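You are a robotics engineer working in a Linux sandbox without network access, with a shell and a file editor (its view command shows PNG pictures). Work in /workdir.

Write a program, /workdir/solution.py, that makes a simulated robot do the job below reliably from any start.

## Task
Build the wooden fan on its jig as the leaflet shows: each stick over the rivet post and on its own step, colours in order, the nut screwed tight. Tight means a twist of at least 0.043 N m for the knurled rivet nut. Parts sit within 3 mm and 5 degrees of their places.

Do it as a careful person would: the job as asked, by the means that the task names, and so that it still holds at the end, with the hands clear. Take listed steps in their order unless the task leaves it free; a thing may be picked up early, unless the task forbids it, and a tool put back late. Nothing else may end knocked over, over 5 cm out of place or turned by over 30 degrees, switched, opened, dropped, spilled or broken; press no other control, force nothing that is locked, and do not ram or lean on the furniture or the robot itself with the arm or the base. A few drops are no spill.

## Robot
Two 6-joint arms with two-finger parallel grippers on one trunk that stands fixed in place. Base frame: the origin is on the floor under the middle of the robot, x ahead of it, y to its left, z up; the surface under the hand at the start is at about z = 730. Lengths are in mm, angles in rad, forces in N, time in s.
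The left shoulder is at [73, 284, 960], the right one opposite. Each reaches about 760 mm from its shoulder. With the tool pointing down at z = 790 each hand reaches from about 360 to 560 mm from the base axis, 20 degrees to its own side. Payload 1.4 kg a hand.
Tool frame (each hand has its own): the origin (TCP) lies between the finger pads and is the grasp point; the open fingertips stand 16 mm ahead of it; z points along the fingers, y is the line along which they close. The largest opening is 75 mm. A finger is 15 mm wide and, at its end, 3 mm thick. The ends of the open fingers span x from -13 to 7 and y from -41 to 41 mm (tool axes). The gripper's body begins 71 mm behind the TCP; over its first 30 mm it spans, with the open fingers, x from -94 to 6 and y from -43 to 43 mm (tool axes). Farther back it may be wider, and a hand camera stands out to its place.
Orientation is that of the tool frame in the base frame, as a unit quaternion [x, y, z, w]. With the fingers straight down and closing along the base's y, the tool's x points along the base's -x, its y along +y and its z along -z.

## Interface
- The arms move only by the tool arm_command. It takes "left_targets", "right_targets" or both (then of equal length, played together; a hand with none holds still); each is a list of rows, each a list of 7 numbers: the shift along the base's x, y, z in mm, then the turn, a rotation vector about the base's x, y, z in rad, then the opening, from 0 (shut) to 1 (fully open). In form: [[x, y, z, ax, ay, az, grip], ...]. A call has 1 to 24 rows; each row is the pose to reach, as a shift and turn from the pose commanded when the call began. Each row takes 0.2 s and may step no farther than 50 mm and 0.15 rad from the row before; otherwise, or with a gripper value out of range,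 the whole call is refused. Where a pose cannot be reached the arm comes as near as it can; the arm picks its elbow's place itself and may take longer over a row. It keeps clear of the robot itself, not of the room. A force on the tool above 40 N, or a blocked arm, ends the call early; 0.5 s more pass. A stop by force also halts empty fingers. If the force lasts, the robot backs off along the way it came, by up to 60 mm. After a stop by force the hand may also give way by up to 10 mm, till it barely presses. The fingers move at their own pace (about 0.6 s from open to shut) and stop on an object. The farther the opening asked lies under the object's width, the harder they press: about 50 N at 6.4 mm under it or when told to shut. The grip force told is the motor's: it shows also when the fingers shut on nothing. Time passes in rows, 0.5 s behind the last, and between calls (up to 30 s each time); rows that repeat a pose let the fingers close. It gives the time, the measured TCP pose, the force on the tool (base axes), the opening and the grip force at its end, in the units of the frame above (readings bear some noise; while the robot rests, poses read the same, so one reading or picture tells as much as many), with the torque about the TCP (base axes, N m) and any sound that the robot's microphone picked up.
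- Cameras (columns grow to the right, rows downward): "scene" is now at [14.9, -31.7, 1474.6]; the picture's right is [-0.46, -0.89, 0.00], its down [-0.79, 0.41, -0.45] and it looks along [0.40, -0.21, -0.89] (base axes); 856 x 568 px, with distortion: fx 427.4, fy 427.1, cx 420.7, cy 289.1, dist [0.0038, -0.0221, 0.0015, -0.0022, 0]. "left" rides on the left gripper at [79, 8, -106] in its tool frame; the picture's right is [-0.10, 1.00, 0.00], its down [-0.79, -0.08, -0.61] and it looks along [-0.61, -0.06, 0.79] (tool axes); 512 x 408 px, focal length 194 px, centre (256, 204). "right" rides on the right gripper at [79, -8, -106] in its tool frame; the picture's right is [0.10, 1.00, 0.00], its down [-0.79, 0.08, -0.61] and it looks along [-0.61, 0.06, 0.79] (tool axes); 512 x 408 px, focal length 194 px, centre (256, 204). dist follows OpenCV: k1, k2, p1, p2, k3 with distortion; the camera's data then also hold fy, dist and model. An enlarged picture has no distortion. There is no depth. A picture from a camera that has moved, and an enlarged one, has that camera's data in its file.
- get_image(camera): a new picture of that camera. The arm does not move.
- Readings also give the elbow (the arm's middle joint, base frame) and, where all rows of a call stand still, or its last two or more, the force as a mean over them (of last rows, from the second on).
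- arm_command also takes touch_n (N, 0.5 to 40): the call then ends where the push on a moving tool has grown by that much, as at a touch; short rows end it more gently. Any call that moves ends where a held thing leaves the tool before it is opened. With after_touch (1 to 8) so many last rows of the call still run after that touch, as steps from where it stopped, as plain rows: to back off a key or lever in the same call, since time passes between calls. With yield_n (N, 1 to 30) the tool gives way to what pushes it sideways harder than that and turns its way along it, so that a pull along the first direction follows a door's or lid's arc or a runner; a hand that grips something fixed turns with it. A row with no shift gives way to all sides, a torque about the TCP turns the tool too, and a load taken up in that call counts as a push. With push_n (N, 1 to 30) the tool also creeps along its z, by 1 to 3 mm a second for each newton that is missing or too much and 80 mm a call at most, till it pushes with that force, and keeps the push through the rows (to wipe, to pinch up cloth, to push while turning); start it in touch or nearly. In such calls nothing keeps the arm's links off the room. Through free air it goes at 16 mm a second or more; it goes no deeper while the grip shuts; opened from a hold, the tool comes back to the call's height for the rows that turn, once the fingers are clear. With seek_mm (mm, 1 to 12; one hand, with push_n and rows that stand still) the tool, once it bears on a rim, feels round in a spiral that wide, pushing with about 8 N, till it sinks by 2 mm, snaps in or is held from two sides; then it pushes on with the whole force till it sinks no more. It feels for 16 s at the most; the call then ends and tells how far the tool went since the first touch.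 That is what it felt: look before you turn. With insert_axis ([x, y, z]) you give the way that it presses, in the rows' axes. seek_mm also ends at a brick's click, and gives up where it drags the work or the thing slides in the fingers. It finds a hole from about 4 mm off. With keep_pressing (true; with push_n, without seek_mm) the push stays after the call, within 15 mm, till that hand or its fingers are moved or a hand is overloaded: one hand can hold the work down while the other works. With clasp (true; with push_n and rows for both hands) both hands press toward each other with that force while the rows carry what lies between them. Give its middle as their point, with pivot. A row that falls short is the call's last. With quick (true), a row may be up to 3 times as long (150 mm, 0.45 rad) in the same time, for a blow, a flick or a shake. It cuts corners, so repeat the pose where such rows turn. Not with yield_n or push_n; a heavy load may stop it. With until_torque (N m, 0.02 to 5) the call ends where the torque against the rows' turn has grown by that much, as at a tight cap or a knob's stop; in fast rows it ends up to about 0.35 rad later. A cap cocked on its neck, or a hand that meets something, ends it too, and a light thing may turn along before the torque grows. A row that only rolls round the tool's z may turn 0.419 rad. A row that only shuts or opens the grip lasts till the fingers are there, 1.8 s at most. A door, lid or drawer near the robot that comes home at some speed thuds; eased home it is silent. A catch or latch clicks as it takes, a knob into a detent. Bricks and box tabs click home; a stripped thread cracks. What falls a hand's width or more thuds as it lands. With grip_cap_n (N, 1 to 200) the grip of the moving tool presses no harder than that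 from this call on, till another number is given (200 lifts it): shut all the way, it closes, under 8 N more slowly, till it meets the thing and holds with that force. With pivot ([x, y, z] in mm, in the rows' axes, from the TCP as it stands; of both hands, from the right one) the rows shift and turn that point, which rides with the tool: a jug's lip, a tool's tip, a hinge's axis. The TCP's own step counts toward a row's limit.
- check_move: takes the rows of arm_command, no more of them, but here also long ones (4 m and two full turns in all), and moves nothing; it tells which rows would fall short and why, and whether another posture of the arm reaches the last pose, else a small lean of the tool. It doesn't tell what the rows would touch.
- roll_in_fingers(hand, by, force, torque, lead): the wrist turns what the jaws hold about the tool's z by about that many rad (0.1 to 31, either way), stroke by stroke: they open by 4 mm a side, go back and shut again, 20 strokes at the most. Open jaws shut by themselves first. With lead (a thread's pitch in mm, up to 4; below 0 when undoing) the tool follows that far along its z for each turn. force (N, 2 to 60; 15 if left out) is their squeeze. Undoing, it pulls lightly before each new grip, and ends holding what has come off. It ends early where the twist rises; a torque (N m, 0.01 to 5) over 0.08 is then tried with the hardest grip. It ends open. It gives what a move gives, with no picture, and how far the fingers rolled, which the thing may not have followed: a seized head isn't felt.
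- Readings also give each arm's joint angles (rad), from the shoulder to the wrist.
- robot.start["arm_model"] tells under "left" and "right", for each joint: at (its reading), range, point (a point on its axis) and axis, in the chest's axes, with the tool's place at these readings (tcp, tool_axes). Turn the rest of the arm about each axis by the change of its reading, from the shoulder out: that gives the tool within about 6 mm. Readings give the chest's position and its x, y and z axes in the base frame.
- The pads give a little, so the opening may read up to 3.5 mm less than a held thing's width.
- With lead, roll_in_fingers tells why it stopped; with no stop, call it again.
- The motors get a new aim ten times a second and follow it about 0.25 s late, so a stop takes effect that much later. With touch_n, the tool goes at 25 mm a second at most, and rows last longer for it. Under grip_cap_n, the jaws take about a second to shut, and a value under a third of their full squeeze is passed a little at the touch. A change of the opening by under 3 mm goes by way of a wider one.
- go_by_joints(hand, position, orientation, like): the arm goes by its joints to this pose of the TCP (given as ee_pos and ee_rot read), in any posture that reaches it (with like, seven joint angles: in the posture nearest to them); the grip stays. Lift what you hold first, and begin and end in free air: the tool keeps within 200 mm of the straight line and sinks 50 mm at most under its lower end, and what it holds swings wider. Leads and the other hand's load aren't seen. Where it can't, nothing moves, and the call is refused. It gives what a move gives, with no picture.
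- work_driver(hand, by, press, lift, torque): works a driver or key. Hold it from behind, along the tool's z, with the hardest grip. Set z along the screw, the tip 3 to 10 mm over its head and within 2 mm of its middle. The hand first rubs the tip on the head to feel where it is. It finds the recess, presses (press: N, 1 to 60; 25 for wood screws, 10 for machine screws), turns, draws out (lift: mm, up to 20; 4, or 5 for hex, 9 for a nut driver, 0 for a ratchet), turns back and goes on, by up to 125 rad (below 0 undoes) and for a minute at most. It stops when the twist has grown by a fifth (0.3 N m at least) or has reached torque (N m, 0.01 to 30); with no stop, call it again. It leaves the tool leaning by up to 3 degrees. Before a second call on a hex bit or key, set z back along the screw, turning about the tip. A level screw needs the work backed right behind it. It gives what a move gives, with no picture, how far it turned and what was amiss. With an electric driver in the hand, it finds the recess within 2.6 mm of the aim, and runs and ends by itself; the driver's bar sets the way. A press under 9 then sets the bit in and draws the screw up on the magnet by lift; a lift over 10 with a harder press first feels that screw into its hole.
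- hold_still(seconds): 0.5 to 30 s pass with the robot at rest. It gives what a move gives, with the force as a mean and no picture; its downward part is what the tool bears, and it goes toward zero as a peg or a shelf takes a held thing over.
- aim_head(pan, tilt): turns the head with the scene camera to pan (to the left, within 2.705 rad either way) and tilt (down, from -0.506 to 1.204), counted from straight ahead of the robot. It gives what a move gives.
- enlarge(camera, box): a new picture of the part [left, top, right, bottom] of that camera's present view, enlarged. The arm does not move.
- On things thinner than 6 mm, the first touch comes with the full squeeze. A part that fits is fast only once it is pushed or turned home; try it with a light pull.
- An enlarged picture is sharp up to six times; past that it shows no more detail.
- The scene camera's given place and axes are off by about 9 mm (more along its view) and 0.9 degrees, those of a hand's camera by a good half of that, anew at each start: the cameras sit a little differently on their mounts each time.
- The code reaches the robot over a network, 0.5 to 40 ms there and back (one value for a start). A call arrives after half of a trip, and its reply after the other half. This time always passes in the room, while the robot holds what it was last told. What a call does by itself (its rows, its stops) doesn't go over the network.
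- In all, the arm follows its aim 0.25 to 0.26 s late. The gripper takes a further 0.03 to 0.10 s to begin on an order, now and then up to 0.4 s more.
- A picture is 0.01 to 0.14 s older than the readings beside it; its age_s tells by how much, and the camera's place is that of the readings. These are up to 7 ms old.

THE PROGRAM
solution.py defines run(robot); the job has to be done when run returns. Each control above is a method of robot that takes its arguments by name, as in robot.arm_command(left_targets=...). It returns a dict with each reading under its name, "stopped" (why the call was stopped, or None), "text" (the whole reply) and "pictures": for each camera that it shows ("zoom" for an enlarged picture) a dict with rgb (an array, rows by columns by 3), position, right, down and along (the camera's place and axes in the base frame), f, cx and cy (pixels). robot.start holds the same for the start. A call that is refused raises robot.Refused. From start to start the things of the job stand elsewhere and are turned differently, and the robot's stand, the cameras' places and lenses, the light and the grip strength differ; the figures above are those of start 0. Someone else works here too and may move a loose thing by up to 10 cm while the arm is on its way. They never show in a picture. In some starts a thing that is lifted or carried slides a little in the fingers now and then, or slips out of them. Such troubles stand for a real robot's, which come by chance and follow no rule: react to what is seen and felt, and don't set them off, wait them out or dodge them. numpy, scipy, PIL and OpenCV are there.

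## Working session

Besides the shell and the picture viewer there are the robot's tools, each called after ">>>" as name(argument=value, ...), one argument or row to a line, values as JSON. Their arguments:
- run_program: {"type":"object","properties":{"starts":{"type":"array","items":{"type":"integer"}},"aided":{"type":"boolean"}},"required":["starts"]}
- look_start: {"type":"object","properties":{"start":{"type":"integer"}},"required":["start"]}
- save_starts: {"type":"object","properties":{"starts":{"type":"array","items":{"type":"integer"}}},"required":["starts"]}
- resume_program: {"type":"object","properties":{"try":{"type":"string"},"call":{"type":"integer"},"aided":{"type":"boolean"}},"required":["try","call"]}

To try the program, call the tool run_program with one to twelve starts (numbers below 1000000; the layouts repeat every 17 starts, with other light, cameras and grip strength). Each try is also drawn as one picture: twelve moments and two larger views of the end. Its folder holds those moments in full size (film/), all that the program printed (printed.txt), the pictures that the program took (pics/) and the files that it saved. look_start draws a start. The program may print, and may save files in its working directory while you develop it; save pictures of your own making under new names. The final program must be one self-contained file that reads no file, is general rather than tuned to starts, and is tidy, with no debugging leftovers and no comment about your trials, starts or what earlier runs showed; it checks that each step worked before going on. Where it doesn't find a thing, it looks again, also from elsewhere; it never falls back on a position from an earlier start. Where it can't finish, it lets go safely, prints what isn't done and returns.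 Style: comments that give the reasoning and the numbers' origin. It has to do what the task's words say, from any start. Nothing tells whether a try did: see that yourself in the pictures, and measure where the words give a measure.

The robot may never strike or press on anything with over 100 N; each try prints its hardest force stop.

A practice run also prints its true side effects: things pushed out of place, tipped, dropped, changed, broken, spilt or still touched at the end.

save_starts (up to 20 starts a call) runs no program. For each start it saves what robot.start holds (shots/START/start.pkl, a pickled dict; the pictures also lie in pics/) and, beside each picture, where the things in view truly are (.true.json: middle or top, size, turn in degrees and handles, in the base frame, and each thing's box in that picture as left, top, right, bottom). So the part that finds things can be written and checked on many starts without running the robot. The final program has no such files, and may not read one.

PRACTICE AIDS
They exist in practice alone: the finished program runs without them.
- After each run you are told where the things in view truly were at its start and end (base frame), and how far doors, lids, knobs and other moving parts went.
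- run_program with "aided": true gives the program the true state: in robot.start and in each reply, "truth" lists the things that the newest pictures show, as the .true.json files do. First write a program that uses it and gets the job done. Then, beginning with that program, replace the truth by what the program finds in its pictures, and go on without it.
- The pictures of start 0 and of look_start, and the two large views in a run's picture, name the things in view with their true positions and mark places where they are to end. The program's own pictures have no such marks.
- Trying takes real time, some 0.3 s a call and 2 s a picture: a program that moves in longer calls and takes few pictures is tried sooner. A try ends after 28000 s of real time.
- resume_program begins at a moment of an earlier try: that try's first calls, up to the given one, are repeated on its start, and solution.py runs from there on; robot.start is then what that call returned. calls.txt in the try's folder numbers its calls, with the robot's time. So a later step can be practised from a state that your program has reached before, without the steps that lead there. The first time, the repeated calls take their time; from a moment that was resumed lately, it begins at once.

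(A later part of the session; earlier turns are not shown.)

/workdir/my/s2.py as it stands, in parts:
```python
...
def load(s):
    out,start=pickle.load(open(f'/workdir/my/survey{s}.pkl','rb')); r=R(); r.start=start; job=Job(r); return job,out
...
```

```bash
cd /workdir/my && python3 - <<'E'
import pickle,numpy as np
np.set_printoptions(precision=2,suppress=True,linewidth=200)
R=pickle.load(open('rows.pkl','rb'))
print('jig low',[(r[0],r[1],round(float(r[4]),2),r[5]) for r in R if r[2]=='jig' and r[3] and r[4]<.88])
S=[r for r in R if r[2]=='stick']
print('odd',[(r[0],r[1],r[3],round(float(r[4]),2),r[5],round(float(r[6]))) for r in S if r[4]<.8 or r[6]>30])
for n in ('guard','red','orange','yellow','green','blue'):
    T=[r for r in S if r[3]==n and r[4]>.8 and r[6]<30]
    c=np.array([r[7] for r in T]); w=np.array([r[8] for r in T]); f=c/w
    print(n,len(T),'ratio',np.percentile(f,0,axis=0),np.median(f,axis=0),np.percentile(f,100,axis=0),'raw',np.median(c,axis=0),np.median(w,axis=0))
for n in ('washer','nut','post'):
    T=[r for r in R if r[2]==n]
    if n!='nut':
        print(n,'true q',np.sort([r[4] for r in T if r[3]<32]))
    print(n,len(T),'others'); 
    for r in sorted([r for r in T if r[3]>=32],key=lambda r:-r[4])[:40 if n=='nut' else 10]: print('  ',r[0],r[1],round(r[4],2),r[5],np.round(r[6]),r[7].round(),r[8].round())
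E
```

```text
jig low [(2, 3, 0.72, 345), (3, 1, 0.53, 442), (3, 0, 0.6, 321), (6, 2, 0.5, 427), (6, 3, 0.23, 333), (6, 6, 0.49, 390), (7, 2, 0.57, 447), (7, 3, 0.76, 364), (9, 2, 0.66, 440), (9, 3, 0.84, 366), (10, 1, 0.44, 340)]
odd [(0, 5, 'guard', 0.41, 283, 11), (0, 5, 'yellow', 0.66, 245, 12), (3, 1, 'orange', 0.79, 283, 3), (3, 3, 'green', 0.37, 283, 139), (3, 3, 'green', 0.49, 283, 219), (10, 0, 'green', 0.99, 230, 33), (10, 0, 'green', 0.98, 283, 45), (13, 1, 'green', 0.49, 283, 182)]
guard 47 ratio [0.29 0.28 0.29] [0.37 0.33 0.35] [0.94 0.86 0.91] raw [77.62 68.   60.53] [204.43 200.71 173.21]
red 48 ratio [0.25 0.27 0.29] [0.78 0.32 0.36] [0.91 0.57 0.93] raw [164.67  66.38  62.33] [212.04 207.44 178.71]
orange 53 ratio [0.72 0.29 0.28] [0.93 0.57 0.33] [0.99 0.71 0.61] raw [198.11 116.93  56.03] [212.94 205.75 176.32]
yellow 42 ratio [0.33 0.34 0.3 ] [0.93 0.84 0.36] [1.01 0.91 0.61] raw [188.87 167.15  61.3 ] [204.77 199.51 171.88]
green 28 ratio [0.32 0.61 0.36] [0.34 0.66 0.41] [0.43 0.71 0.52] raw [ 68.56 127.68  68.49] [201.85 195.46 168.73]
blue 52 ratio [0.24 0.3  0.3 ] [0.28 0.48 0.91] [0.77 0.64 1.04] raw [ 58.51  95.99 154.58] [206.77 201.7  170.44]
washer true q [0.48 0.48 0.48 0.49 0.5  0.5  0.51 0.52 0.52 0.52 0.52 0.53 0.53 0.53 0.53 0.54 0.54 0.56 0.57 0.57 0.62 0.84 0.85 0.88 0.88 0.88 0.89 0.89 0.89 0.9  0.9  0.91 0.92 0.92 0.92 0.92 0.93 0.93 0.93
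 0.93 0.93 0.93 0.93 0.94 0.94 0.94 0.94 0.95 0.95 0.95 0.95 0.96 0.96 0.96 0.97 0.97 0.97 0.98 0.99 1.   1.   1.   1.   1.   1.   1.   1.   1.  ]
washer 1020 others
   3 4 0.79 96 [ 171. -197.  747.] [196. 187. 116.] [ 98. 109. 117.]
   0 1 0.74 96 [ 705. -494.  754.] [118. 100.  51.] [79. 69. 53.]
   2 3 0.73 96 [ 447. -429.  757.] [242. 215. 132.] [143. 139. 139.]
   3 2 0.72 96 [ 696. -119.  752.] [103.  53.  47.] [149. 108.  66.]
   0 2 0.7 96 [ 692. -484.  752.] [121. 105.  54.] [79. 68. 48.]
   3 2 0.7 96 [701. -65. 752.] [148. 132.  87.] [118.  89.  69.]
   0 2 0.69 96 [ 693. -609.  754.] [139. 109.  68.] [107.  72.  52.]
   0 2 0.68 96 [ 697. -476.  751.] [84. 99. 94.] [75. 85. 54.]
   2 6 0.67 96 [340. 282. 755.] [80. 71. 57.] [145. 128. 101.]
   2 7 0.67 96 [599. 358. 753.] [ 70. 129.  66.] [103. 108.  74.]
nut 816 others
   3 4 0.95 182 [ 171. -186.  756.] [162. 150.  81.] [100. 109. 116.]
   6 5 0.92 182 [ 527. -139.  748.] [193. 176. 109.] [144. 158. 170.]
   6 2 0.91 182 [ 537. -159.  745.] [182. 161.  84.] [130. 144. 154.]
   7 1 0.91 182 [ 359. -273.  759.] [125. 104.  54.] [86. 75. 62.]
   2 3 0.9 182 [ 450. -432.  751.] [249. 219. 125.] [139. 136. 136.]
   2 2 0.89 182 [ 452. -441.  751.] [173. 135.  66.] [120. 117. 117.]
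   10 1 0.89 182 [ 330. -268.  749.] [133. 106.  49.] [105. 111. 114.]
   13 5 0.89 182 [303. -73. 753.] [165. 138.  74.] [113. 118. 123.]
   7 3 0.88 182 [ 359. -268.  759.] [149. 124.  62.] [91. 80. 67.]
   9 1 0.88 182 [ 631. -286.  747.] [143. 106.  47.] [127. 125. 122.]
   9 3 0.88 136 [ 635. -279.  748.] [135. 100.  44.] [110. 108. 106.]
   6 3 0.87 182 [ 532. -157.  743.] [175. 151.  76.] [132. 146. 155.]
   7 0 0.87 182 [ 360. -270.  760.] [133. 114.  60.] [89. 78. 65.]
   2 1 0.86 182 [ 451. -437.  751.] [242. 215. 118.] [137. 135. 137.]
   6 0 0.86 182 [ 532. -161.  751.] [170. 148.  75.] [136. 150. 159.]
   10 2 0.86 182 [ 336. -268.  747.] [134. 105.  47.] [103. 109. 112.]
   10 3 0.85 182 [ 335. -264.  748.] [127. 100.  46.] [106. 112. 117.]
   6 1 0.85 182 [ 537. -160.  747.] [178. 157.  81.] [132. 147. 155.]
   7 2 0.84 182 [ 356. -275.  759.] [144. 122.  60.] [86. 76. 64.]
   13 3 0.8 182 [316. -87. 750.] [161. 135.  69.] [107. 116. 124.]
   6 4 0.79 96 [ 528. -150.  748.] [181. 159.  85.] [145. 163. 173.]
   13 2 0.79 182 [322. -87. 742.] [157. 136.  69.] [109. 118. 125.]
   13 0 0.79 182 [314. -89. 751.] [177. 152.  79.] [115. 124. 134.]
   13 1 0.75 182 [320. -91. 746.] [168. 141.  73.] [105. 113. 121.]
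   7 3 0.74 91 [ 570. -292.  742.] [154. 137.  46.] [70. 61. 49.]
   3 2 0.73 182 [ 698. -114.  752.] [154.  96.  62.] [115.  94.  55.]
   2 1 0.73 92 [512.  85. 745.] [154. 127.  95.] [151. 127.  94.]
   13 2 0.72 104 [ 691. -546.  754.] [131.  87.  58.] [133. 130. 112.]
   7 1 0.72 92 [522.  48. 749.] [106.  88.  61.] [108.  94.  81.]
   13 2 0.7 182 [ 681. -473.  751.] [121.  77.  50.] [129.  86.  60.]
   2 0 0.69 78 [567. 189. 752.] [224. 189.  75.] [103.  86.  66.]
   13 2 0.68 182 [ 682. -525.  747.] [135.  97.  59.] [84. 84. 58.]
   13 3 0.68 182 [ 686. -238.  747.] [161. 134. 105.] [150. 126. 107.]
   3 1 0.67 83 [ 730. -134.  744.] [140.  84.  66.] [135. 145. 158.]
   0 2 0.67 182 [ 709. -598.  753.] [57. 91. 94.] [72. 90. 68.]
   7 5 0.67 115 [545. -36. 745.] [113.  90.  52.] [133. 106.  74.]
   13 1 0.67 114 [ 557. -137.  752.] [121.  98.  73.] [103. 101. 104.]
   2 3 0.66 182 [ 739. -228.  747.] [136.  70.  55.] [170. 104.  62.]
   3 3 0.66 182 [ 742. -129.  727.] [133.  75.  62.] [161.  96.  59.]
   13 3 0.66 103 [ 476. -272.  743.] [117.  96.  71.] [103.  83.  58.]
post true q [0.45 0.53 0.56 0.6  0.75 0.77 0.81 0.84 0.84 0.85 0.85 0.86 0.86 0.87 0.89 0.9  0.9  0.9  0.91 0.91 0.91 0.93 0.93 0.93 0.94 0.94 0.96 0.96 0.96 0.96 0.96 0.97]
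post 816 others
   7 1 0.8 74 [524.  52. 738.] [106.  88.  52.] [114. 101.  79.]
   13 2 0.74 137 [ 694. -548.  732.] [113.  84.  75.] [129. 125. 105.]
   0 7 0.73 225 [641. 327. 718.] [3. 3. 3.] [23. 23. 19.]
   2 1 0.72 86 [517.  92. 728.] [137. 112.  75.] [138. 120.  94.]
   2 0 0.7 37 [587. 209. 730.] [224. 190.  77.] [116.  95.  72.]
   13 3 0.69 192 [ 694. -231.  740.] [159. 136. 113.] [140. 125. 104.]
   7 3 0.69 39 [ 577. -296.  731.] [106.  93.  45.] [70. 60. 46.]
   0 2 0.68 172 [ 718. -619.  731.] [138. 116.  60.] [103.  77.  83.]
   2 4 0.67 175 [ 526. -120.  724.] [70. 63. 47.] [92. 80. 64.]
   2 3 0.66 225 [ 727. -119.  741.] [170. 136.  99.] [154. 116.  95.]
```

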